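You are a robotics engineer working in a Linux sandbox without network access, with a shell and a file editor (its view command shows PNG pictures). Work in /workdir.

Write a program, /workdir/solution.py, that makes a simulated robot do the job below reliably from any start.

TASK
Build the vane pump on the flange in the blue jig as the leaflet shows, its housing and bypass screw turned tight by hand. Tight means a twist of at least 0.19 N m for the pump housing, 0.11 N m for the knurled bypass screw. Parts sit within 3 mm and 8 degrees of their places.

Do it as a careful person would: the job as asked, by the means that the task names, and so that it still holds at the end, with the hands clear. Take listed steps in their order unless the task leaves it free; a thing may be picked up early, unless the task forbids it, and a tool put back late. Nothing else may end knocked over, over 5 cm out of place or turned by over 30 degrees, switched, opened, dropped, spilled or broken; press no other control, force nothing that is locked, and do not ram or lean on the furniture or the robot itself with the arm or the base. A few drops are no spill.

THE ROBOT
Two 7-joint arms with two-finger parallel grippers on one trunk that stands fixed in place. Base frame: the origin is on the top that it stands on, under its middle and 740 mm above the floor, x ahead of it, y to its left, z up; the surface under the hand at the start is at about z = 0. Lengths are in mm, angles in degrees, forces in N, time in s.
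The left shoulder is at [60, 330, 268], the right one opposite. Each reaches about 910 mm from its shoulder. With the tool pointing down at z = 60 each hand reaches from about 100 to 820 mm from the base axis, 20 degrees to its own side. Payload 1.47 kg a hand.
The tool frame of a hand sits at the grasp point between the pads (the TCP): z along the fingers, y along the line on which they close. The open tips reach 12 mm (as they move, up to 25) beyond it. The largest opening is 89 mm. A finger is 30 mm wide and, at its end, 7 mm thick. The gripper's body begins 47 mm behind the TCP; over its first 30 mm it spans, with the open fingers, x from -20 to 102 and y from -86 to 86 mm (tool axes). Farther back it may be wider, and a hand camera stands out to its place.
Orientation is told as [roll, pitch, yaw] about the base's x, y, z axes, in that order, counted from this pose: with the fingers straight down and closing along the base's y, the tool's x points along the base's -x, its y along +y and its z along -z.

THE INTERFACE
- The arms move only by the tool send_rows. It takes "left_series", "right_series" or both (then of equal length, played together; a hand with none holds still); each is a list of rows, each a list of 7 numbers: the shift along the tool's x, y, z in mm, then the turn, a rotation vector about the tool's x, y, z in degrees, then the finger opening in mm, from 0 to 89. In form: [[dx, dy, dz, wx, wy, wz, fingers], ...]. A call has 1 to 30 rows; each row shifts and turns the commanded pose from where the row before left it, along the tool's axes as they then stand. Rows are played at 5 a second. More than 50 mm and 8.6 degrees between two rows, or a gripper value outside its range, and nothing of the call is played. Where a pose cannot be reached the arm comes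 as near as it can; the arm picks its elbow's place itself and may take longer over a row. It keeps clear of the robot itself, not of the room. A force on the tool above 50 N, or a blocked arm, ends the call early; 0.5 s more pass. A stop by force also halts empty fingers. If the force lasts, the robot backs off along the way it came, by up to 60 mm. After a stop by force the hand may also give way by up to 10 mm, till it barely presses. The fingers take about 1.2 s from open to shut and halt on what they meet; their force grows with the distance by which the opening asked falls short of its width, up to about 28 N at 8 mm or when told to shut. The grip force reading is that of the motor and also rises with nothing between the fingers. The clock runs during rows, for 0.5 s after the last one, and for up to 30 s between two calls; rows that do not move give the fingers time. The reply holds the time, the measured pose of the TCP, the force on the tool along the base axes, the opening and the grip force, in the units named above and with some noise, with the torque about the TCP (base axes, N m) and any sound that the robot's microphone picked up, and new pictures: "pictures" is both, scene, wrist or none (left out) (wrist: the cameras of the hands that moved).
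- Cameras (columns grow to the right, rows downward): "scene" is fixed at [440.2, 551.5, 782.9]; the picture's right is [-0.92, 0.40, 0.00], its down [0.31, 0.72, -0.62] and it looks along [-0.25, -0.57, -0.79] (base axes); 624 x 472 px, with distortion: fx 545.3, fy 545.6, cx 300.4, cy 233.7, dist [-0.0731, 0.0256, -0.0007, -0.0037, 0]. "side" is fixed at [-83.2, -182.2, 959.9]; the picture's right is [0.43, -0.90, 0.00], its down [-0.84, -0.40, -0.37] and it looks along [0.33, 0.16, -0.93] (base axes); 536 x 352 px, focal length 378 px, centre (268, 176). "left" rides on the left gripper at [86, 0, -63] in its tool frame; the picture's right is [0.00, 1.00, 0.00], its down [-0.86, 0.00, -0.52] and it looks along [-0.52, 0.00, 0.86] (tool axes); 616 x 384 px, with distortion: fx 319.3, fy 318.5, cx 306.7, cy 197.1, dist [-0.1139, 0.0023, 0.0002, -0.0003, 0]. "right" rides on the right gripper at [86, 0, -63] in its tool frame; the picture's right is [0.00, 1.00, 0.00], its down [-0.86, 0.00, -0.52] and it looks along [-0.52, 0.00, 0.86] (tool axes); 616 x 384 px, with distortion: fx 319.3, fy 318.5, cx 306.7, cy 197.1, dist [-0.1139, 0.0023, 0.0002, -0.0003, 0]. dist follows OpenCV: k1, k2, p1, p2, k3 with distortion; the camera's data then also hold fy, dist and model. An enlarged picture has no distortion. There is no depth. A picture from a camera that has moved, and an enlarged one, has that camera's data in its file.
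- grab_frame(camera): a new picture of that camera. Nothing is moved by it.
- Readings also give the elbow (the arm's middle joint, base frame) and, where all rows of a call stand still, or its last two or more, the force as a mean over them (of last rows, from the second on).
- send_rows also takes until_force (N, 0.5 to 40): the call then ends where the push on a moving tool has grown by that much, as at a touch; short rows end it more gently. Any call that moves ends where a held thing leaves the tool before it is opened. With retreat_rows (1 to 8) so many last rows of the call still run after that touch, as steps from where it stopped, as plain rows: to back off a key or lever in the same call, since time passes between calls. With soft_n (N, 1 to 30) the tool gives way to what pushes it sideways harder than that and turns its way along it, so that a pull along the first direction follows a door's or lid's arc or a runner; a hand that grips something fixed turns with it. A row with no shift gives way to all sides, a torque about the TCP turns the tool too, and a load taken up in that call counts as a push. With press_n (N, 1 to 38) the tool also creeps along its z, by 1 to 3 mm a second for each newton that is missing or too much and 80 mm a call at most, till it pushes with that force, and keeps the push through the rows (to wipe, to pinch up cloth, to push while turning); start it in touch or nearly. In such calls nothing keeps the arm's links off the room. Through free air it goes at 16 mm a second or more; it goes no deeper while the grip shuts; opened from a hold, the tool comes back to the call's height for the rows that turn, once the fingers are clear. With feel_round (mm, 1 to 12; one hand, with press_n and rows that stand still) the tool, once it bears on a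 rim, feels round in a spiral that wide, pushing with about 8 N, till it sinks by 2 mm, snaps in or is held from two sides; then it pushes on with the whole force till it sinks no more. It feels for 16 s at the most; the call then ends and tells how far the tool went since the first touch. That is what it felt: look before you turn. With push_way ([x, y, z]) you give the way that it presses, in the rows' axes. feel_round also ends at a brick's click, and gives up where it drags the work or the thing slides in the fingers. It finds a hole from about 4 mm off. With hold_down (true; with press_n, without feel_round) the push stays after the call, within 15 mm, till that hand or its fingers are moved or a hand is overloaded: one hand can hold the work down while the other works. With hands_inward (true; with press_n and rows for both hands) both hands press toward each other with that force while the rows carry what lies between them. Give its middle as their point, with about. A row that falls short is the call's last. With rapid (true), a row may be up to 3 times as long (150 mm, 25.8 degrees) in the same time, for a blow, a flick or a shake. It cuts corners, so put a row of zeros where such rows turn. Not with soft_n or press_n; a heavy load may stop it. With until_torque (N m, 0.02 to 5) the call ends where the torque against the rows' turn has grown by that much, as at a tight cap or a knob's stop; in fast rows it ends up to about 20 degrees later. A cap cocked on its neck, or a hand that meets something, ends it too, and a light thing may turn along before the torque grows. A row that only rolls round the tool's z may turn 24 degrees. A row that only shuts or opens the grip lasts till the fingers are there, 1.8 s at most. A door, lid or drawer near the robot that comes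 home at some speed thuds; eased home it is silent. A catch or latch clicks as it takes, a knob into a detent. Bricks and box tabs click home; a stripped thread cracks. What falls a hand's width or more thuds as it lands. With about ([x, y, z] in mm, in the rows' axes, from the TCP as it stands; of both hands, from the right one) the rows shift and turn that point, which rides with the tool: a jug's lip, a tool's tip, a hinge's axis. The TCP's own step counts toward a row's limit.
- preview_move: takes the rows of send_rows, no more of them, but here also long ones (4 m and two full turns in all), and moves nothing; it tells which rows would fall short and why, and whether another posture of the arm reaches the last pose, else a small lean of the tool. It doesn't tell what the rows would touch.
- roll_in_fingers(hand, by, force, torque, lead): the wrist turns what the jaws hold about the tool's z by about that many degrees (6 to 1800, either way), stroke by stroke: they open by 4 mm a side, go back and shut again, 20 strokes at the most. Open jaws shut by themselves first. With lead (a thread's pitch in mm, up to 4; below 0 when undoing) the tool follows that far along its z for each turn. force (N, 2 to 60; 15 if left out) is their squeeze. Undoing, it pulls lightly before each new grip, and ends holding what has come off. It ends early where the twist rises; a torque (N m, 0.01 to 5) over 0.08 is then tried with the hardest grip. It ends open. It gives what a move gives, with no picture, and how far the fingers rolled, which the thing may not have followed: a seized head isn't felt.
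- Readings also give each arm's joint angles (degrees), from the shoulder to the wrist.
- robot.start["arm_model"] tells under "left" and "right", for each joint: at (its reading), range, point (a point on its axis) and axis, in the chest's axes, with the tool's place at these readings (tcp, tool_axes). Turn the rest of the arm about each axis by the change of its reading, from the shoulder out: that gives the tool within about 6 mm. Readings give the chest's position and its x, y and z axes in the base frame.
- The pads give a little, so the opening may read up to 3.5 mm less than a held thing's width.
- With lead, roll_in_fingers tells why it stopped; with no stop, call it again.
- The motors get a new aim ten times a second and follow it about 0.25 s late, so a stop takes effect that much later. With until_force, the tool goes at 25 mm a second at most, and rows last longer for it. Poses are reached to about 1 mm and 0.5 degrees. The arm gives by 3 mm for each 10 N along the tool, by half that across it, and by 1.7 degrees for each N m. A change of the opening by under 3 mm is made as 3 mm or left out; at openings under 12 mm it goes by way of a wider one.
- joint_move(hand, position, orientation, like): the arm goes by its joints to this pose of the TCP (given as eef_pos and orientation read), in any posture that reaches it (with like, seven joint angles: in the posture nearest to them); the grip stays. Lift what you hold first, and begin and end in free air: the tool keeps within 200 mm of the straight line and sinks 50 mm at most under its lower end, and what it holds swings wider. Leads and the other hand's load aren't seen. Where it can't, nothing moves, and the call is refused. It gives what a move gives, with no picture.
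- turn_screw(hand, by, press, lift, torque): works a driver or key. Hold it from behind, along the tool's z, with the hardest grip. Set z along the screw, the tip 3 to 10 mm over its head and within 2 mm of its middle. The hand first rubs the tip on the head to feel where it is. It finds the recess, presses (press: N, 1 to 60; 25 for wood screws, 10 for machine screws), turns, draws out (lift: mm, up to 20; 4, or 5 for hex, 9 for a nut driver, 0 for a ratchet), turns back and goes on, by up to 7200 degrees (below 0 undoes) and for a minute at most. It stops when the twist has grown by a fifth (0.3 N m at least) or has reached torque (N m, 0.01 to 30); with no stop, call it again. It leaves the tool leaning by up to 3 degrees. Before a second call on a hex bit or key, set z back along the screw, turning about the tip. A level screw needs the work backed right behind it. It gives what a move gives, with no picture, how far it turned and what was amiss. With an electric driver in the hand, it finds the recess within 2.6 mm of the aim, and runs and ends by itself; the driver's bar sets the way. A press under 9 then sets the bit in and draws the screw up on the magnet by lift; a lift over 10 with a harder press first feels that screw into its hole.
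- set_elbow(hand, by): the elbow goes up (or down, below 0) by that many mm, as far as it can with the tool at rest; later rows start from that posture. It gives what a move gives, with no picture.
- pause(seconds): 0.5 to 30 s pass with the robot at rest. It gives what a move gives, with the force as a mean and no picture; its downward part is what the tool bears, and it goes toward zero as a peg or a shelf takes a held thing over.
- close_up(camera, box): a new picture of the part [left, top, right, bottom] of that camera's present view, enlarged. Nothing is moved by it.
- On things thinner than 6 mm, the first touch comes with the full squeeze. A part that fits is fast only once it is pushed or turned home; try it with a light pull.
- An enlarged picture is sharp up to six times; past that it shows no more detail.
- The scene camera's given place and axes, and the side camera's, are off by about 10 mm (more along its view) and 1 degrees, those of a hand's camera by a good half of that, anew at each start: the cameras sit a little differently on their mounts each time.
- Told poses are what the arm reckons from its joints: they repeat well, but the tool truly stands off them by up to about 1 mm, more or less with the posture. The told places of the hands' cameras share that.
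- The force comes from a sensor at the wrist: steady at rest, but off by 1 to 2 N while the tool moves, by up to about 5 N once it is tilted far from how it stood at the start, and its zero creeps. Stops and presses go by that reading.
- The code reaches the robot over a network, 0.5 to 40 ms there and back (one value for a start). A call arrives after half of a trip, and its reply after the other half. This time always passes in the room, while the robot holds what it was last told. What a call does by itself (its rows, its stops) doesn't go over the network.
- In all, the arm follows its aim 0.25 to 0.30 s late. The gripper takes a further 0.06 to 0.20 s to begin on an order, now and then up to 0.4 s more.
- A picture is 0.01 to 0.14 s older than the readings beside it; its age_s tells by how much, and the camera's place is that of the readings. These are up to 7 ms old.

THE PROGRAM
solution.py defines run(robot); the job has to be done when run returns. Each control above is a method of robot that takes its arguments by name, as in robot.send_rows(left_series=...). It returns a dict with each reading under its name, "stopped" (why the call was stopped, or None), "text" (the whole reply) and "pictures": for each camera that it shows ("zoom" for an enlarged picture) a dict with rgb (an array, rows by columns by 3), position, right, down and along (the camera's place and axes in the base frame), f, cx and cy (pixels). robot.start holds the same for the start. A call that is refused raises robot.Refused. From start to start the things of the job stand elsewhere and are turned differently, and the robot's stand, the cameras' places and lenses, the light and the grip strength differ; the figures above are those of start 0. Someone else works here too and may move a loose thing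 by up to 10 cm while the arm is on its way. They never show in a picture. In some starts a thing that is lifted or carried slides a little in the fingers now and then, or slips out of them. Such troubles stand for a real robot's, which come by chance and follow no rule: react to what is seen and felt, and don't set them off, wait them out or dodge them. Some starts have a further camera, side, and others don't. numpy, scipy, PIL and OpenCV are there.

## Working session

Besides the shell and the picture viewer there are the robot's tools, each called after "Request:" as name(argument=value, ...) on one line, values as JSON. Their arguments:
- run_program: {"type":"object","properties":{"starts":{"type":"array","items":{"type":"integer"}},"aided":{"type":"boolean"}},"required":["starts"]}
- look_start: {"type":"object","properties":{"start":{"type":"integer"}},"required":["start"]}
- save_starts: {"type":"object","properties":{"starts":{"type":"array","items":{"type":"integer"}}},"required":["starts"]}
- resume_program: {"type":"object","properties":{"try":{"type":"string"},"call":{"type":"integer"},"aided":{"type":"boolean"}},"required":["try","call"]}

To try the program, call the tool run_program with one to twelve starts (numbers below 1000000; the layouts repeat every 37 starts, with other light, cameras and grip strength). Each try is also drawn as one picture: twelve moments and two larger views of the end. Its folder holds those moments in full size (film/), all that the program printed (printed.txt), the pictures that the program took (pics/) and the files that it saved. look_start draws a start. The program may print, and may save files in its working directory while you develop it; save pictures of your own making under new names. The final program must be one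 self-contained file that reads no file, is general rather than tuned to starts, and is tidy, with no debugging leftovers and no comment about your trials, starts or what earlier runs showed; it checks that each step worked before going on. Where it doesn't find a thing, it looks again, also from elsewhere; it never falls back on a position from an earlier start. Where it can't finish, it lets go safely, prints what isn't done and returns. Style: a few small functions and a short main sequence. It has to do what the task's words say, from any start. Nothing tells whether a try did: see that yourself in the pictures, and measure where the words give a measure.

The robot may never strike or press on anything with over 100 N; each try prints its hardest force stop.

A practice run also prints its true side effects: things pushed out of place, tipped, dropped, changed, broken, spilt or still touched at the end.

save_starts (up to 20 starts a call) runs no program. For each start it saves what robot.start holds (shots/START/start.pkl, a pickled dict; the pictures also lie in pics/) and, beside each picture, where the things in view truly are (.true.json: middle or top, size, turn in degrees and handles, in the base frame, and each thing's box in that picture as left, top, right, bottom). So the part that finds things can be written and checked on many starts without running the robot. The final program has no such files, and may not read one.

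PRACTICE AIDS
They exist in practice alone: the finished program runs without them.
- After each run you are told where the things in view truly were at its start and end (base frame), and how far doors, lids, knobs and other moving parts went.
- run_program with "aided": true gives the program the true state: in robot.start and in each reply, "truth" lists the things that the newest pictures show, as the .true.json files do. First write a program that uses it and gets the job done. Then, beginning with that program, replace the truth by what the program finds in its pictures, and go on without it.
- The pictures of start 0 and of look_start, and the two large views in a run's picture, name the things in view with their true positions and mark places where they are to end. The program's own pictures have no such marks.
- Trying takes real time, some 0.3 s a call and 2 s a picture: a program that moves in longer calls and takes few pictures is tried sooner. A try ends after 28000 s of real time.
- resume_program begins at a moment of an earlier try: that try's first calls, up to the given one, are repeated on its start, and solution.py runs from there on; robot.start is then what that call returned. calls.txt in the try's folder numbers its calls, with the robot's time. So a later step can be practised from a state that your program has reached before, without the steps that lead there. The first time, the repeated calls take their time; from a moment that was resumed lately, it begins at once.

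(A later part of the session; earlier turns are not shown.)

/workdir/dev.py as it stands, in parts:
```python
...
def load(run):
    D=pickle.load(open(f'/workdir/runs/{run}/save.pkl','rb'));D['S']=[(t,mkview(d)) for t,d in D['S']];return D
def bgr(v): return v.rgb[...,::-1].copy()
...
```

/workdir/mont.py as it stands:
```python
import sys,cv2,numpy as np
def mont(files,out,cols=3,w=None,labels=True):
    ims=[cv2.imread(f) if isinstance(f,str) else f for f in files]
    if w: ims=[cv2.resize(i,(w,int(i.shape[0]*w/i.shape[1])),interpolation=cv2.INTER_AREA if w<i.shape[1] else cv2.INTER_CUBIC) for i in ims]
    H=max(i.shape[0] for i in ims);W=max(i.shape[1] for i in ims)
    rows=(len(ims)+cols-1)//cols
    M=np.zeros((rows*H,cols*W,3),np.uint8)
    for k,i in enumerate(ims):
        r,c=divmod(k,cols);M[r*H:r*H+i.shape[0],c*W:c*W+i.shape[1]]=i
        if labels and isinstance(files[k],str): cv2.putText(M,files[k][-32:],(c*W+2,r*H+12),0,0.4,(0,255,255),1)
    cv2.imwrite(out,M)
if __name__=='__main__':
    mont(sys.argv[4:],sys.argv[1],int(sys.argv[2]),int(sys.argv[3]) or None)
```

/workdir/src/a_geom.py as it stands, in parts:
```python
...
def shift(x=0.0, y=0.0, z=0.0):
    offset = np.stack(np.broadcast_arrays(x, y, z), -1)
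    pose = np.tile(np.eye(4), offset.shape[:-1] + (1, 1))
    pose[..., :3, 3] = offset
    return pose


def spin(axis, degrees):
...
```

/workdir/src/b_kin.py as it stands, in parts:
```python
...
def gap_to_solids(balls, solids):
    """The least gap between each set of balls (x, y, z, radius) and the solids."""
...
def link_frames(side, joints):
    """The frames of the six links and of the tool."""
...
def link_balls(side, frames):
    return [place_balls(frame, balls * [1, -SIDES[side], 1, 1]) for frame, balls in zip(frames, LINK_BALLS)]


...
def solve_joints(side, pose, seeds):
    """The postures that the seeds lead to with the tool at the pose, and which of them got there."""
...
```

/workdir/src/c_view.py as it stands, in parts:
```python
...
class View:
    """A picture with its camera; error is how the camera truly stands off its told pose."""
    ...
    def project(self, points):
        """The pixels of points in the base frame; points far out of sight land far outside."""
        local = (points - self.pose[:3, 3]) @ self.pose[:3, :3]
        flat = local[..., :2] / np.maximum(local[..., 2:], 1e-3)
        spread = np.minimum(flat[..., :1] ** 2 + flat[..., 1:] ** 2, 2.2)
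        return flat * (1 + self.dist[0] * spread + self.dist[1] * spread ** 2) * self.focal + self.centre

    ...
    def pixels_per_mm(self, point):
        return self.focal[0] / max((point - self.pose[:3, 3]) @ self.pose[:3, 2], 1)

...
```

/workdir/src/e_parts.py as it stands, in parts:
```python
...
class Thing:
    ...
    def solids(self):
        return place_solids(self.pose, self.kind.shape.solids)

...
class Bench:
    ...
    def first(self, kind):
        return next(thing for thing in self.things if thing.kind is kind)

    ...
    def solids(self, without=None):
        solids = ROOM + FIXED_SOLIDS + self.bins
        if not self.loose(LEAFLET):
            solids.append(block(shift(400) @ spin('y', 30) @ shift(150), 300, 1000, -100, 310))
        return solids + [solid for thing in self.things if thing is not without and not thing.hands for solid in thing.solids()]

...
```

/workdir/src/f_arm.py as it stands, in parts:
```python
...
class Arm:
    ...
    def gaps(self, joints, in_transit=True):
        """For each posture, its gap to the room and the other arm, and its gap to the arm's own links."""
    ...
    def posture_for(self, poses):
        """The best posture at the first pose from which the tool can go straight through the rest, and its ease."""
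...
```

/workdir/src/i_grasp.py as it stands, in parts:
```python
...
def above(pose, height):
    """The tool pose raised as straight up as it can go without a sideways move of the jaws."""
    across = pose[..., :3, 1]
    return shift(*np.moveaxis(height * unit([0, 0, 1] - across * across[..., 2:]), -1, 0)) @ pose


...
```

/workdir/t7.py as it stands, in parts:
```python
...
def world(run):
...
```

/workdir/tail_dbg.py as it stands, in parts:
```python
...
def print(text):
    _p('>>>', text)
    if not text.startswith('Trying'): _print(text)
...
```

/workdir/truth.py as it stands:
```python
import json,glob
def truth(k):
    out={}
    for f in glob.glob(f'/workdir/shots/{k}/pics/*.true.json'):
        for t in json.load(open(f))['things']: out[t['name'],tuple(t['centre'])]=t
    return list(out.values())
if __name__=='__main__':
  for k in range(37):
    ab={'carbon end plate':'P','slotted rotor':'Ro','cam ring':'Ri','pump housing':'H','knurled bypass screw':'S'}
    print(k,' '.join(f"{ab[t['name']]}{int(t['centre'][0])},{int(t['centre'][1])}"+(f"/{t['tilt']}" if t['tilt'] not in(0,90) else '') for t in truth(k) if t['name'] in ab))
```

```bash
cd /workdir; cat > t15.py <<'E'
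from t7 import *
b,arms=world(10);b.things=[t for t in b.things if t.kind in (BOARD,RACK)]+[Thing(JIG,shift(300,-120)@spin('z',-90),True),Thing(HOUSING,shift(300,-120,33),True),Thing(LEAFLET,shift(600,-141))]
a=arms[1];j=np.array([-1.6,45.5,51.3,145.9,-14.3,-30.1,-45.1]);F=link_frames('right',j);print(F[6].round(2)[:3])
print([gap_to_solids(l,b.first(HOUSING).solids()).round() for l in link_balls('right',F)],[f[:3,3].round() for f in F[3:6]])
a.joints=j;q,e=a.posture_for([above(F[6],100),F[6]]);print(q,e)
q2,ok=solve_joints('right',F[6],q);print(q2,a.gaps(q2,False))
for h in (80,60,40,20,0): q=solve_joints('right',above(F[6],h),q)[0]
print(q,a.gaps(q,False))
E
python t15.py
```

```text
[[ -0.     1.     0.03 299.86]
 [  0.64  -0.02   0.77 129.1 ]
 [  0.77   0.02  -0.64  52.12]]
[np.float64(238.0), np.float64(244.0), np.float64(332.0), np.float64(161.0), np.float64(93.0), np.float64(40.0)] [array([ 293., -296.,  450.]), array([240., -94., 167.]), array([240., -94., 167.])]
[-24.08  38.92  86.93 147.94  28.52 -16.62 -73.84] 1.0
[[-10.51  57.65  68.03 145.6   18.14 -30.51 -80.88]] (array([65.84]), array([69.27]))
[[-10.67  58.05  68.42 145.52  19.01 -30.62 -81.87]] (array([65.84]), array([69.27]))
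```

```bash
cd /workdir; ls runs/028_start10/pics; cat > t15.py <<'E'
from dev import *
import json
f=sorted(glob.glob('runs/028_start10/pics/*scene.png'))[-1];d=json.load(open(f[:-4]+'.json'));d['rgb']=cv2.imread(f)[...,::-1];v=View(d)
j=np.array([-1.6,45.5,51.3,145.9,-14.3,-30.1,-45.1]);F=link_frames('right',j);k=2.5
im=cv2.resize(bgr(v),None,fx=k,fy=k,interpolation=cv2.INTER_CUBIC);im2=im.copy()
for L,c in zip(link_balls('right',F)[3:],((255,0,0),(0,0,255),(0,255,255))):
    for b in L: cv2.circle(im2,tuple((v.project(b[:3])*k).astype(int)),int(b[3]*v.pixels_per_mm(b[:3])*k),c,1,cv2.LINE_AA)
x,y=(v.project(np.array([270,-100,200.]))*k).astype(int);s=np.s_[max(y-200,0):y+200,max(x-200,0):x+200]
cv2.imwrite('pics/m33.png',np.hstack([im[s],im2[s]]));print(d['position'])
E
python t15.py
```

```text
536_scene.json
536_scene.png
[654.9, 85.2, 905.8]
```

View /workdir/pics/m33.png

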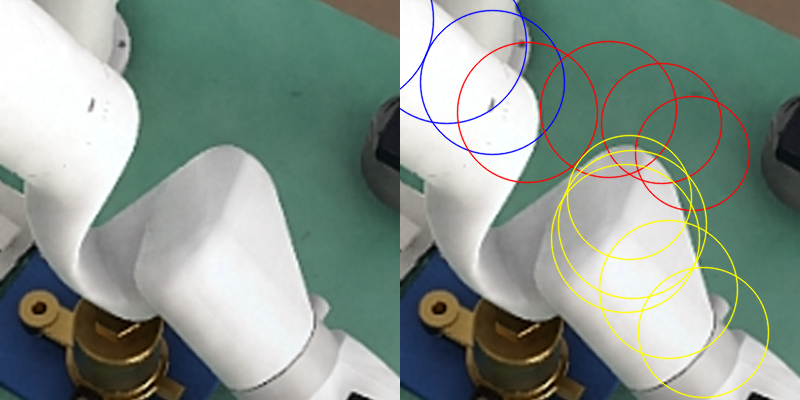

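```bash
cd /workdir && ls && wc -l src/*.py && cat build.sh && cat src/a_geom.py src/b_kin.py
```

```text
bak
build.sh
dev.py
ed.py
head_t.py
kin0.py
lg.sh
lib0.py
lr.sh
m_all.py
m_jig.py
m_parts.py
m_reach.py
mont.py
pics
runs
shots
show.py
solution.py
src
start0
summ.py
t1.py
t10.py
t11.py
t12.py
t13.py
t14.py
t15.py
t2.py
t3.py
t4.py
t5.py
t6.py
t7.py
t8.py
t9.py
tail_dbg.py
tail_mech.py
tail_mech2.py
tail_screw.py
tr.sh
truth.py
   89 src/a_geom.py
  122 src/b_kin.py
   63 src/c_view.py
  161 src/d_fit.py
  173 src/e_parts.py
  233 src/f_arm.py
  125 src/g_find.py
  136 src/h_stock.py
   82 src/i_grasp.py
  266 src/j_job.py
 1450 total
#!/bin/sh
cd /workdir; cat src/*.py "$@" > solution.py; python -c "import ast;ast.parse(open('solution.py').read())" && wc -l solution.py
"""Builds the vane pump: end plate, rotor, cam ring, four vanes, end plate, housing, bypass screw.

Poses are 4 x 4 matrices in the base frame, in mm and degrees; most helpers also take stacks of them.
"""
from collections import namedtuple
from contextlib import suppress
from itertools import islice

import cv2
import numpy as np
from scipy import ndimage, signal
from scipy.spatial.transform import Rotation

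inv, norm = np.linalg.inv, np.linalg.norm
HERE = np.eye(4)


class Trouble(Exception):
    """A step did not work."""


def check(condition, complaint):
    if not condition:
        raise Trouble(complaint)


# ---------------------------------------------------------------- poses

def shift(x=0.0, y=0.0, z=0.0):
    offset = np.stack(np.broadcast_arrays(x, y, z), -1)
    pose = np.tile(np.eye(4), offset.shape[:-1] + (1, 1))
    pose[..., :3, 3] = offset
    return pose


def spin(axis, degrees):
    angle = np.radians(degrees)
    i, j = {'x': (1, 2), 'y': (2, 0), 'z': (0, 1)}[axis]
    pose = shift(0 * angle)
    pose[..., i, i] = pose[..., j, j] = np.cos(angle)
    pose[..., j, i], pose[..., i, j] = np.sin(angle), -np.sin(angle)
    return pose


def make_pose(position, rotation):
    pose = shift(*np.transpose(position))
    pose[..., :3, :3] = rotation
    return pose


def from_step(step):
    """The pose given by a shift and a rotation vector."""
    return make_pose(step[..., :3], Rotation.from_rotvec(step[..., 3:], degrees=True).as_matrix())


def moved(pose, frame, step):
    """The pose after a step along and about the axes of the frame."""
    return frame @ from_step(step) @ inv(frame) @ pose


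def step_between(start, end):
    """The shift and rotation vector from start to end, in the axes of start."""
    change = inv(start) @ end
    return np.r_[change[:3, 3], Rotation.from_matrix(change[:3, :3]).as_rotvec(degrees=True)]


def place_points(pose, points):
    return np.asarray(points, float) @ np.swapaxes(pose[..., :3, :3], -1, -2) + pose[..., None, :3, 3]


def lean(pose):
    """The angle between the pose's z and straight up."""
    return np.degrees(np.arccos(np.clip(pose[..., 2, 2], -1, 1)))


def heading(vector):
    return np.degrees(np.arctan2(vector[..., 1], vector[..., 0]))


def wrap(angle, period=360):
    return (angle + period / 2) % period - period / 2


def unit(vector):
    return vector / (norm(vector, axis=-1, keepdims=True) + 1e-12)


def combinations(*values):
    return [axis.ravel() for axis in np.meshgrid(*values, indexing='ij')]


# ---------------------------------------------------------------- the robot's shape and reach

Solid = namedtuple('Solid', 'pose half corner')
SIDES = {'left': 1, 'right': -1}
JOINT_LOW = np.array([-175, -116, -175, -3, -175, -95, -175])
JOINT_HIGH = np.array([175, 118, 175, 181, 175, 178, 175])
FINGERS_DOWN = spin('y', 180)
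SEEDS = np.random.default_rng(0).uniform([-90, -100, -120, 40, -150, -20, -175], [170, 60, 120, 175, 150, 140, 175],
                                         (60, 7))
SEEDS = np.vstack([SEEDS, np.transpose(combinations([0, 90], -15, [-40, 40], 168, [-150, 150], -28, [-120, 0, 120]))])
LINK_BALLS = [np.array(balls, float) for balls in (
    [(0, 0, z, 48) for z in range(-240, 1, 40)],
    [(0, 45, 0, 50), (0, 88, 0, 52), (0, 85, 55, 52), (0, 45, 110, 52), (0, 0, 150, 48), (0, 0, 195, 48)],
    [(-40, 0, -55, 48), (0, 0, 0, 50)],
    [(0, -75, 0, 48), (-35, -70, 45, 48), (-70, -35, 90, 48), (-77, 0, 135, 44), (-77, 0, 180, 42)],
    [(0, 0, -125, 42), (0, 35, -85, 42), (0, 52, -45, 38), (0, 52, 0, 38)],
    [(0, 0, 0, 42), (-40, 0, 0, 48), (-76, 0, -10, 46), (-76, 0, 35, 44), (-76, 0, 75, 42)])]


def block(pose, length, width, bottom, top, corner=0):
    return Solid(pose @ shift(z=(bottom + top) / 2), np.array([length, width, top - bottom]) / 2, corner)


def drum(pose, radius, bottom, top):
    return block(pose, 2 * radius, 2 * radius, bottom, top, radius)


def hull_points(solid):
    angle, level = combinations(np.radians(np.arange(10, 360, 20)), np.linspace(-1, 1, 7))
    ways = np.c_[np.cos(angle), np.sin(angle)]
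    rim = np.sign(ways) * (solid.half[:2] - solid.corner) + ways * solid.corner
    return place_points(solid.pose, np.c_[rim, level * solid.half[2]])


ROOM = [block(HERE, 4000, 4000, -100, 0), block(shift(1250), 1000, 4000, 0, 2000)]
FIXED_SOLIDS = [drum(HERE, 52, 0, 60), drum(HERE, 40, 0, 100), block(shift(-15), 195, 64, 80, 115),
                drum(shift(z=110) @ spin('y', -14), 24, 0, 640), drum(shift(-120), 70, 700, 1100),
                drum(shift(60, 330), 64, 0, 12), drum(shift(60, -330), 64, 0, 12),
                block(shift(0, 330), 80, 60, 0, 70), block(shift(0, -330), 80, 60, 0, 70)]
COLUMNS = [drum(shift(60, y), 50, 0, 320) for y in (330, -330)]


def gap_to_solids(balls, solids):
    """The least gap between each set of balls (x, y, z, radius) and the solids."""
    gap = np.full(balls.shape[:-2], 1000.0)
    for solid in solids:
        beyond = abs(place_points(inv(solid.pose), balls[..., :3])) - solid.half
        across = beyond[..., :2] + solid.corner
        across = norm(np.maximum(across, 0), axis=-1) + np.minimum(across.max(-1), 0) - solid.corner
        above = beyond[..., 2]
        distance = np.where((across > 0) & (above > 0), np.hypot(across, above), np.maximum(across, above))
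        gap = np.minimum(gap, (distance - balls[..., 3]).min(-1))
    return gap


def gap_between_balls(first, second):
    first, second = first[..., :, None, :], second[..., None, :, :]
    return (norm(first[..., :3] - second[..., :3], axis=-1) - first[..., 3] - second[..., 3]).min((-1, -2))


def place_balls(pose, balls):
    middles = place_points(pose, balls[:, :3])
    return np.concatenate([middles, np.broadcast_to(balls[:, 3:], middles.shape[:-1] + (1,))], -1)


def tip_reach(opening):
    """How far the finger tips stand beyond the TCP; the fingers swing on links."""
    return np.sqrt(54.8 ** 2 - (opening / 2 - 9) ** 2) - 29.3


def hand_balls(opening):
    tip, pad = tip_reach(opening), opening / 2
    half = [(x, pad + 3.5, tip - 3.5, 3.5) for x in (-12, -4, 4, 12)]
    half += [(x, pad + 7, tip - back, 7) for x in (-8, 8) for back in (17, 29, 42)]
    half += [(0, pad + 15, tip - 57, 13), (0, pad + 31, tip - 80, 13), (0, 29, -73, 27), (0, 15, -110, 36)]
    half += [(x, y, -55, 8) for x in (-16, 16) for y in (15, 45)]
    middle = [(0, 0, -73, 27), (0, 0, -145, 40), (97, 0, -82, 22), (65, 0, -110, 14), (-42, 0, -102, 27)]
    return np.vstack([half, np.array(half) * [1, -1, 1, 1], middle])


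def link_frames(side, joints):
    """The frames of the six links and of the tool."""
    sign = -SIDES[side]
    angle = np.moveaxis(joints * np.array([sign, 1, sign, 1, sign, 1, sign]), -1, 0)
    frames = [shift(60, -330 * sign, 268) @ spin('z', angle[0])]
    for link in (spin('y', angle[1]), spin('z', angle[2]) @ shift(52.5, 0, 293), spin('y', angle[3]),
                 shift(-77.5, 0, 342.5) @ spin('z', angle[4]), spin('y', angle[5]),
                 shift(-76, 0, 246.8) @ spin('z', angle[6] + 180)):
        frames.append(frames[-1] @ link)
    return frames


def link_balls(side, frames):
    return [place_balls(frame, balls * [1, -SIDES[side], 1, 1]) for frame, balls in zip(frames, LINK_BALLS)]


def jacobian(side, frames):
    """The tool's shift (in units of 300 mm) and turn for a turn of each joint."""
    axes = np.stack([frame[..., :3, 1] if k % 2 else -SIDES[side] * frame[..., :3, 2]
                     for k, frame in enumerate(frames)], -2)
    points = np.stack([frames[k][..., :3, 3] for k in (0, 0, 0, 3, 4, 4, 6)], -2)
    return np.swapaxes(np.concatenate([np.cross(axes, points[..., 6:, :] - points) / 300, axes], -1), -1, -2)


def solve_joints(side, pose, seeds):
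    """The postures that the seeds lead to with the tool at the pose, and which of them got there."""
    joints = np.array(seeds, float).reshape(-1, 7)
    for _ in range(30):
        frames = link_frames(side, joints)
        turn = Rotation.from_matrix(pose[:3, :3] @ np.swapaxes(frames[6][:, :3, :3], 1, 2)).as_rotvec()
        error = np.c_[(pose[:3, 3] - frames[6][:, :3, 3]) / 300, turn]
        if abs(error).max() < 1e-4:
            break
        rates = jacobian(side, frames)
        back = np.swapaxes(rates, 1, 2)
        step = np.degrees(back @ np.linalg.solve(rates @ back + 1e-3 * np.eye(6), error[..., None]))[..., 0]
        joints = np.clip(joints + step / np.maximum(1, abs(step).max(1, keepdims=True) / 25),
                         JOINT_LOW + 2, JOINT_HIGH - 2)
    return joints, norm(error, axis=1) < 1e-3
```

```bash
cd /workdir && cat src/c_view.py src/d_fit.py src/e_parts.py
```

```text
# ---------------------------------------------------------------- pictures

class View:
    """A picture with its camera; error is how the camera truly stands off its told pose."""

    def __init__(self, picture, error=HERE, fingers=()):
        self.rgb = np.ascontiguousarray(picture['rgb'], np.uint8)
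        self.tones = np.log(self.rgb.astype(np.float32) + 30)
        axes = Rotation.from_matrix(np.c_[picture['right'], picture['down'], picture['along']]).as_matrix()
        self.told = make_pose(picture['position'], axes)
        self.pose = self.told @ error
        self.focal = np.array([picture['f'], picture.get('fy', picture['f'])])
        self.centre = np.array([picture['cx'], picture['cy']]) - 0.5
        self.size = np.array(self.rgb.shape[1::-1])
        self.dist = picture.get('dist', (0, 0))
        self.field = edge_field(cv2.pyrDown(self.tones))
        self.fingers = list(fingers)

    def project(self, points):
        """The pixels of points in the base frame; points far out of sight land far outside."""
        local = (points - self.pose[:3, 3]) @ self.pose[:3, :3]
        flat = local[..., :2] / np.maximum(local[..., 2:], 1e-3)
        spread = np.minimum(flat[..., :1] ** 2 + flat[..., 1:] ** 2, 2.2)
        return flat * (1 + self.dist[0] * spread + self.dist[1] * spread ** 2) * self.focal + self.centre

    def shows(self, points, border=0):
        pixels = self.project(points)
        return ((pixels >= border) & (pixels <= self.size - 1 - border)).all(-1)

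    def pixels_per_mm(self, point):
        return self.focal[0] / max((point - self.pose[:3, 3]) @ self.pose[:3, 2], 1)

    def sample(self, image, points):
        """The values of an image of this view's size at a grid of points."""
        return cv2.remap(image, self.project(points).astype(np.float32), None, cv2.INTER_LINEAR)

    def tints(self):
        """Each pixel's redness, brightness and blueness, counted from those of the bench's green mat."""
        tints = self.tones - self.tones[..., 1:2] * np.float32([1, 0, 1])
        mat = (tints[..., 0] <= np.percentile(tints[..., 0], 30)) & (tints[..., 2] < 0.1)
        return tints - np.median(tints[mat], 0) if mat.any() else tints

    def carbon(self):
        """An image that is 1 where the picture is dark and grey."""
        tones = cv2.GaussianBlur(self.tones, None, 1)
        return np.float32((np.ptp(tones, axis=-1) < 0.2) & (tones.mean(-1) < 4.8))

    def clear_of(self, solids):
        """An image that is 1 where neither the solids nor the fingers stand in the way."""
        clear = np.ones(self.rgb.shape[:2], np.float32)
        for points in [hull_points(solid) for solid in solids + self.fingers]:
            points = points[(points - self.pose[:3, 3]) @ self.pose[:3, 2] > 20]
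            if len(points):
                cv2.fillConvexPoly(clear, cv2.convexHull(np.int32(self.project(points))), 0)
        return cv2.erode(clear, np.ones((5, 5)), borderValue=0)


def edge_field(tones, faint=0.02):
    """The edges of a picture as complex numbers: at twice the angle of their normal, and 1 long where they are clear."""
    smooth = cv2.GaussianBlur(tones, None, 0.7)
    field = ((cv2.Sobel(smooth, -1, 1, 0, scale=1 / 8) + 1j * cv2.Sobel(smooth, -1, 0, 1, scale=1 / 8)) ** 2).sum(-1)
    return field / (0.5 * abs(field) + 0.5 * cv2.dilate(abs(field), np.ones((3, 3))) + faint ** 2)

# ---------------------------------------------------------------- fitting known shapes to pictures

Shape = namedtuple('Shape', 'edges solids barrels')


def arc(radius, z, x=0, y=0, span=(0, 360), pitch=3):
    """Edge samples, each a point and its tangent."""
    count = max(int(np.radians(span[1] - span[0]) * radius / pitch), int((span[1] - span[0]) / 24), 1)
    angle = np.radians(span[0] + (span[1] - span[0]) * (np.arange(count) + 0.5) / count)
    cos, sin = np.cos(angle), np.sin(angle)
    return np.c_[x + radius * cos, y + radius * sin, z + 0 * cos, -sin, cos, 0 * cos]


def lines(*corners, pitch=2):
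    samples = []
    for start, end in zip(np.array(corners, float), np.array(corners[1:], float)):
        count = max(int(norm(end - start) / pitch), 2)
        points = np.linspace(start, end, count + 2)[1:-1]
        samples.append(np.c_[points, np.tile(unit(end - start), (count, 1))])
    return np.vstack(samples)


def rectangle(length, width, z, x=0, y=0, pitch=2):
    return lines(*[(x + i * length / 2, y + j * width / 2, z) for i, j in ((1, 1), (-1, 1), (-1, -1), (1, -1), (1, 1))],
                 pitch=pitch)


def place_edges(pose, edges):
    return np.concatenate([place_points(pose, edges[:, :3]), edges[:, 3:] @ np.swapaxes(pose[..., :3, :3], -1, -2)], -1)


def all_round(times, *edges):
    return np.vstack(place_edges(spin('z', np.arange(times) * 360 / times), np.vstack(edges)))


def place_solids(pose, solids):
    return [solid._replace(pose=pose @ solid.pose) for solid in solids]


def in_plain_sight(points, eye, solids):
    steps = np.r_[1.5, 3, np.arange(5, 110, 3.5), 120, 135][:, None]
    rays = points[:, None] + unit(eye - points)[:, None] * steps
    return gap_to_solids(np.concatenate([rays, 0 * rays[..., :1]], -1), solids) > -0.3


def visible_edges(shape, pose, view, cover=()):
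    """The shape's edges, with the outlines of its barrels, that neither the shape nor the cover hides."""
    eye = (inv(pose) @ view.pose)[:3, 3]
    edges = [shape.edges]
    for x, radius, bottom, top in shape.barrels:
        aside = np.degrees(np.arccos(min(radius / np.hypot(eye[0] - x, eye[1]), 1)))
        for angle in heading(eye - [x, 0, 0]) + np.array([aside, -aside] if aside > 45 else []):
            edges.append(place_edges(shift(x) @ spin('z', angle), lines((radius, 0, bottom), (radius, 0, top))))
    edges = np.vstack(edges)
    edges = edges[view.shows(place_points(pose, edges[:, :3]), 4)]
    edges = edges[abs((unit(eye - edges[:, :3]) * edges[:, 3:]).sum(1)) < 0.96]
    return edges[in_plain_sight(edges[:, :3], eye, shape.solids + place_solids(inv(pose), [*cover, *view.fingers]))]


def edge_pixels(view, edges):
    """The pixels of edge samples, and the edges' normals there."""
    pixels = view.project(edges[..., :3])
    return pixels, unit(view.project(edges[..., :3] + 0.1 * edges[..., 3:]) - pixels)[..., ::-1] * [1, -1]


def find_edges(view, edges, reach):
    """For edge samples, the nearest strong edge within reach (pixels): its place, its normal and whether it is there."""
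    pixels, normals = edge_pixels(view, edges)
    across = np.arange(-int(reach) - 5, int(reach) + 6, dtype=float)
    grid = (pixels[:, None, None] + across[:, None, None] * normals[:, None, None]
            + np.arange(-2, 3)[:, None] * (normals[:, ::-1] * [1, -1])[:, None, None])
    strips = cv2.remap(view.tones, grid.reshape(len(edges), -1, 2).astype(np.float32), None, cv2.INTER_LINEAR,
                       borderMode=cv2.BORDER_REPLICATE).reshape(*grid.shape[:3], 3).mean(2)
    slope = norm(ndimage.gaussian_filter1d(strips, 1, axis=1, order=1), axis=2)
    before, here, after = slope[:, :-2], slope[:, 1:-1], slope[:, 2:]
    offsets = across[1:-1] + 0.5 * (before - after) / np.minimum(before - 2 * here + after, -1e-9)
    merit = np.sqrt(here) * np.exp(-(offsets / reach) ** 2)
    merit *= (here >= before) & (here > after) & (here > 0.012) & (abs(offsets) <= reach)
    offset = np.take_along_axis(offsets, merit.argmax(1)[:, None], 1)
    return pixels + offset * normals, normals, merit.max(1) > 0


def match_edges(shape, pose, view, reach, cover=()):
    """Finds the shape's edges within reach (mm); gives a function of the pose that tells their misses in mm."""
    edges = visible_edges(shape, pose, view, cover)
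    if len(edges) < 10:
        return lambda trial: np.zeros(0)
    scale = view.pixels_per_mm(place_points(pose, edges[:, :3]).mean(0))
    pixels, normals, found = find_edges(view, place_edges(pose, edges), max(reach * scale, 1.5))
    points, pixels, normals = edges[found, :3], pixels[found], normals[found]
    return lambda trial: ((view.project(place_points(trial, points)) - pixels) * normals).sum(1) / scale


def robust_fit(misses, start, leeway, reach):
    """Moves the values to where the misses are least; the values themselves spread about zero by the leeway."""
    base = misses(start)
    slopes = np.array([(misses(start + nudge) - base) / 1e-3 for nudge in 1e-3 * np.eye(len(start))]).T
    stiffness, change = np.diag(1 / np.square(leeway)), 0 * start
    for _ in range(4):
        weighted = slopes.T / (1 + ((base + slopes @ change) / (0.3 * reach)) ** 2) / (0.3 + 0.4 * reach) ** 2
        change = -np.linalg.solve(weighted @ slopes + stiffness, weighted @ base + stiffness @ start)
    return start + change


def refine(shape, pose, frame, views, leeway, cover=(), reach=1):
    """Fits the shape's edges to the views by a step in the frame."""
    step = np.zeros(6)
    for reach in np.geomspace(reach, 0.4, 6):
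        misses = [match_edges(shape, moved(pose, frame, step), view, reach, cover) for view in views]
        step = robust_fit(lambda trial: np.concatenate([miss(moved(pose, frame, trial)) for miss in misses]),
                          step, leeway, reach)
    return moved(pose, frame, step)


def agreement(view, edges, blur):
    """How well each set of edge samples agrees with the view's edges, these blurred by so many mm."""
    sigma = blur * view.pixels_per_mm(edges[0, 0, :3]) / 2
    field = cv2.GaussianBlur(np.dstack([view.field.real, view.field.imag]), None, sigma)
    pixels, normals = edge_pixels(view, edges)
    seen = cv2.remap(field, np.float32(pixels / 2), None, cv2.INTER_LINEAR)
    return ((seen @ [1, 1j]) * (normals @ [1, -1j]) ** 2).real.mean(1)


def likeness(shape, pose, views, cover=()):
    """Near 1 where the views show the shape at this pose, near 0 where they show something else."""
    sights = [(view, visible_edges(shape, pose, view, cover)) for view in views]
    total = sum(len(edges) * agreement(view, place_edges(pose[None], edges), 0.1)[0] for view, edges in sights if len(edges))
    return total / (sum(len(edges) for _, edges in sights) + 5)


def best_fit(fits):
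    return max(fits, key=lambda fit: fit[0], default=(0, None))


def breed(score, spread, blurs):
    """The step within the spread that scores best, found by nudging the best ones ever more finely."""
    random = np.random.default_rng(0)
    count = int(np.clip(np.prod(1 + spread / np.repeat([2, 10], 3)), 200, 2000))
    steps = random.triangular(-1, 0, 1, (count, 6)) * spread
    for blur in blurs:
        best = steps[np.argsort(-score(steps, blur))[:20]]
        nudges = random.normal(size=(200, 6)) * np.minimum(spread / 3, blur * np.repeat([0.5, 2], 3))
        steps = np.vstack([best, np.clip(best.repeat(10, 0) + nudges, -spread, spread)])
    return steps[0]


def search(shape, pose, frame, views, spread, cover=()):
    """Looks for the shape within a spread of steps in the frame; gives its likeness and its pose."""
    sights = [(view, visible_edges(shape, pose, view, cover)) for view in views]
    sights = [(view, edges[::len(edges) // 120 + 1]) for view, edges in sights if len(edges) > 10]
    if not sights:
        return 0, pose

    def score(steps, blur):
        return np.mean([agreement(view, place_edges(moved(pose, frame, steps), edges), blur) for view, edges in sights], 0)

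    spread = np.array(spread, float)
    step = breed(score, spread, np.geomspace(np.clip(spread[:3].max() / 4, 0.8, 2.5), 0.4, 6))
    pose = refine(shape, moved(pose, frame, step), frame @ from_step(step), views, spread / 3 + 0.01, cover)
    return likeness(shape, pose, views, cover), pose


# ---------------------------------------------------------------- the things of the job

class Kind(namedtuple('Kind', 'name shape outline tint height width turns span tips rests', defaults=[0, 0, [HERE]])):
    """A sort of thing. It looks the same at so many turns about its z, and can lie as the rests tell.

    The jaws close on it at the span, with their tips so far above its foot.
    """

    @property
    def radius(self):
        return np.hypot(self.width, self.height) / 2

    @property
    def symmetries(self):
        return spin('z', np.arange(self.turns) * 360 / self.turns)


JIG_MIDDLE, PIN_X, PORT_X, BOARD_TOP = 17.4, 24.4, 72, 8
BLUE, WHITE, CARBON, STEEL = (0.05, -0.55, 0.33), (0.32, 0.24, 0.06), (0.3, -0.65, 0.12), (0.27, -0.1, 0.06)
BRONZE, BRASS = (0.56, -0.37, -0.23), (0.46, -0.05, -0.34)


def mirrored(*edges):
    return np.vstack([np.vstack(edges), np.vstack(edges) * [1, -1, 1, 1, -1, 1]])


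def box_skin(size):
    """Points on the faces of a box, each with a normal as long as the area that it stands for."""
    faces = []
    for normal in np.eye(3):
        shares = [[-0.5, 0.5] if across else np.linspace(-0.5, 0.5, 2 * (length // 2) + 1)[1::2]
                  for across, length in zip(normal, size)]
        points = np.transpose(combinations(*shares)) * size
        faces.append(np.c_[points, np.tile(normal * size.prod() / size / len(points), (len(points), 1))])
    return np.vstack(faces)


def on_its_side(height, width):
    return shift(z=width / 2) @ spin('x', 90) @ shift(z=-height / 2)


JIG_PLATE = rectangle(185.2, 124, 10.5, JIG_MIDDLE, pitch=5)
JIG = Kind('jig', Shape(
    np.vstack([JIG_PLATE, arc(28.4, 44.5), arc(40, 25.3), arc(39, 26.9), arc(2.55, 83.6),
               arc(15.9, 32, PORT_X, pitch=2), arc(6.5, 32, PORT_X), arc(5.4, 30.9, PORT_X),
               all_round(2, arc(1.2, 80.7, PIN_X), rectangle(19.6, 20.5, 31, 0, 47.5, pitch=4)),
               mirrored(lines((38, 12.1, 28.6), (58, 12.1, 28.6)))]),
    [block(shift(JIG_MIDDLE), 186, 124, 0, 10.5), drum(HERE, 39.5, 0, 25), drum(HERE, 34, 0, 32), drum(HERE, 28.5, 0, 43.5),
     drum(shift(PORT_X), 15.7, 0, 30.5), block(shift(3), 130, 24, 0, 27.5), block(HERE, 21, 116, 0, 30),
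     drum(shift(0, 49), 6, 0, 35), drum(shift(0, -49), 6, 0, 35), block(spin('z', 45), 8, 8, 0, 74),
     drum(HERE, 3.5, 0, 83), drum(shift(PIN_X), 2, 0, 80.5), drum(shift(-PIN_X), 2, 0, 80.5)],
    [(PIN_X, 2, 44, 80), (-PIN_X, 2, 44, 80), (0, 3.5, 75, 82)]),
    outline=JIG_PLATE, tint=BLUE, height=84, width=170, turns=1)

BOARD_EDGE = rectangle(189, 189, BOARD_TOP, pitch=4)
BOARD = Kind('kitting board', Shape(BOARD_EDGE, [block(HERE, 190, 190, 0, BOARD_TOP)], []),
             outline=BOARD_EDGE, tint=WHITE, height=BOARD_TOP, width=210, turns=4)
RACK = BOARD._replace(name='rack', shape=Shape(
    BOARD_EDGE, [block(shift(-54), 27, 160, 0, 18), drum(shift(39, -60), 12.5, 0, 23)], []))
POCKETS = shift(-54, np.array([60, 20, -20, -60]), BOARD_TOP)

LEAFLET_FOOT = lines((60, 210, 2), (-96, 210, 2), (-96, -210, 2), (60, -210, 2), pitch=5)
LEAFLET = Kind('leaflet', Shape(
    lines((57, 210, 265), (-96, 210, 2), (-96, -210, 2), (57, -210, 265), pitch=5),
    [block(shift(-101) @ spin('y', 30) @ shift(85), 170, 440, -20, 315)], []),
    outline=LEAFLET_FOOT, tint=WHITE, height=265, width=380, turns=1)

PLATE_FACE = np.vstack([arc(28.25, 9), arc(7, 9), all_round(
    2, arc(12.5, 9, span=(55, 125), pitch=1.2), arc(18, 9, span=(55, 125), pitch=1.2),
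    mirrored(lines((7.2, 10.2, 9), (10.3, 14.7, 9), pitch=1)))])
PLATE = Kind('end plate', Shape(
    np.vstack([PLATE_FACE, arc(28.65, 0.3), all_round(2, arc(3.2, 9, PIN_X), arc(2.4, 8.2, PIN_X))]),
    [drum(HERE, 28.6, 0, 8.2)], [(0, 28.7, 1, 8)]),
    outline=PLATE_FACE, tint=CARBON, height=9, width=57.3, turns=2, span=57.3, tips=2)

RING_FACE = np.vstack([arc(28.2, 22.4), arc(20.4, 22.4)])
RING = Kind('cam ring', Shape(
    np.vstack([RING_FACE, arc(28.5, 0.3), all_round(2, arc(3.1, 22.4, PIN_X), arc(2.4, 21.6, PIN_X))]),
    [drum(HERE, 28.5, 0.3, 21.6)], [(0, 28.7, 1, 21)]),
    outline=RING_FACE, tint=BRONZE, height=22.4, width=57.3, turns=2, span=57.3, tips=6)

ROTOR_FACE = np.vstack([rectangle(8.7, 8.7, 21.4, pitch=1.5), all_round(
    4, arc(18.2, 21.8, span=(10, 80), pitch=2),
    lines((17.8, 2.45, 21.6), (7.25, 2.45, 21.6), (7.25, -2.45, 21.6), (17.8, -2.45, 21.6), pitch=1.4))])
ROTOR = Kind('rotor', Shape(
    np.vstack([ROTOR_FACE, all_round(4, arc(18.3, 0.3, span=(10, 80)))]), [drum(HERE, 18.2, 0.3, 21.4)], []),
    outline=ROTOR_FACE, tint=STEEL, height=22, width=36.6, turns=4, span=36.5, tips=9)

VANE = Kind('vane', Shape(
    np.vstack([rectangle(10.6, 3.6, 21.7, pitch=1), rectangle(10.6, 3.6, 0.3, pitch=1),
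               all_round(2, mirrored(lines((5.3, 1.8, 0), (5.3, 1.8, 22), pitch=1)))]),
    [block(HERE, 10.8, 3.8, 0.3, 21.7)], []),
    outline=rectangle(11, 22, 4), tint=CARBON, height=22, width=11, turns=2, span=4, tips=15)
END_FOR_END = shift(z=22) @ spin('x', 180)
VANE_SKIN = place_edges(shift(z=11), box_skin(np.array([11, 4, 22])))
VANE_ENDS = Shape(all_round(2, *[lines((5.2, -1.3, z), (5.2, 1.3, z), pitch=0.2) for z in (0.3, 21.7)]),
                  [block(HERE, 10.3, 6, 0.35, 21.65)], [])

HOUSING = Kind('housing', Shape(
    np.vstack([arc(31.45, 55.2), arc(33.45, 53.1), arc(33.4, 0.5),
               all_round(6, lines((17.5, 0, 69.2), (8.75, 15.15, 69.2), pitch=1.2))]),
    [drum(HERE, 33.3, 0.5, 53), drum(HERE, 31.3, 1, 55), drum(HERE, 17, 1, 69)], [(0, 33.5, 1, 52)]),
    outline=arc(32.5, 54), tint=BRASS, height=69.2, width=66.9, turns=6, span=66.9, tips=25)

SCREW = Kind('bypass screw', Shape(
    np.vstack([arc(8, 30.5, pitch=1), arc(12.2, 30.2, pitch=2), arc(12.2, 14.1, pitch=1.5), arc(4, 0.2, pitch=1)]),
    [drum(HERE, 12.2, 14.2, 30.1), drum(HERE, 4.2, 0.2, 14)], [(0, 12.3, 14, 30), (0, 4.6, 0, 14)]),
    outline=np.vstack([rectangle(24, 16, 12, 0, -7), rectangle(10, 16, 12, 0, -7), rectangle(9.2, 14, 12, 0, 8)]),
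    tint=STEEL, height=30.5, width=24.5, turns=12, span=24.5, tips=17, rests=[on_its_side(30.5, 24.4), HERE])


class Thing:
    def __init__(self, kind, pose, fitted=False):
        self.kind, self.pose, self.fitted, self.hands = kind, pose, fitted, 0

    def middle(self):
        return (self.pose @ shift(z=self.kind.height / 2))[:3, 3]

    def solids(self):
        return place_solids(self.pose, self.kind.shape.solids)

    def lies_on_its_face(self):
        return self.kind is VANE and abs(self.pose[2, 1]) > 0.75

    def span(self):
        return self.kind.width if self.lies_on_its_face() else self.kind.span

    def rest(self):
        """Its pose on a level top, standing or lying as it does now."""
        lying = on_its_side(self.kind.height, self.kind.width) @ spin('z', 90 - heading(self.pose[2, :2]))
        return HERE if lean(self.pose) < 45 else lying


class Bench:
    """What is known of the things on the bench; room that has not been seen yet counts as taken."""

    def __init__(self):
        self.things, self.bins = [], []

    def loose(self, kind):
        return [thing for thing in self.things if thing.kind is kind and not thing.fitted]

    def first(self, kind):
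        return next(thing for thing in self.things if thing.kind is kind)

    def part_at(self, point):
        return any(norm(thing.middle() - point) < 8 for thing in self.things if thing.kind.span)

    def forget(self, gone):
        self.things = [thing for thing in self.things if thing is not gone]

    def solids(self, without=None):
        solids = ROOM + FIXED_SOLIDS + self.bins
        if not self.loose(LEAFLET):
            solids.append(block(shift(400) @ spin('y', 30) @ shift(150), 300, 1000, -100, 310))
        return solids + [solid for thing in self.things if thing is not without and not thing.hands for solid in thing.solids()]

    def solids_near(self, point, distance, without=None):
        return [solid for solid in self.solids(without) + COLUMNS
                if gap_to_solids(np.array([[*point, distance]]), [solid]) < 0]

    def floor_under(self, point, radius):
        """The height at which a ball that falls from the point first meets something."""
        heights = np.arange(0, 100, 2)
        balls = place_balls(shift(*point[:2], heights), np.array([[0, 0, radius, radius]]))
        return heights[gap_to_solids(balls, self.solids()) < 1].max()

    def cover(self, without=None):
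        """What is known to stand on the bench, but for the flat things that parts may lie on."""
        solids = [solid for thing in self.things if thing is not without for solid in thing.solids()]
        return FIXED_SOLIDS + COLUMNS + self.bins + [solid for solid in solids if solid.half[0] < 10 * solid.half[2]]
```

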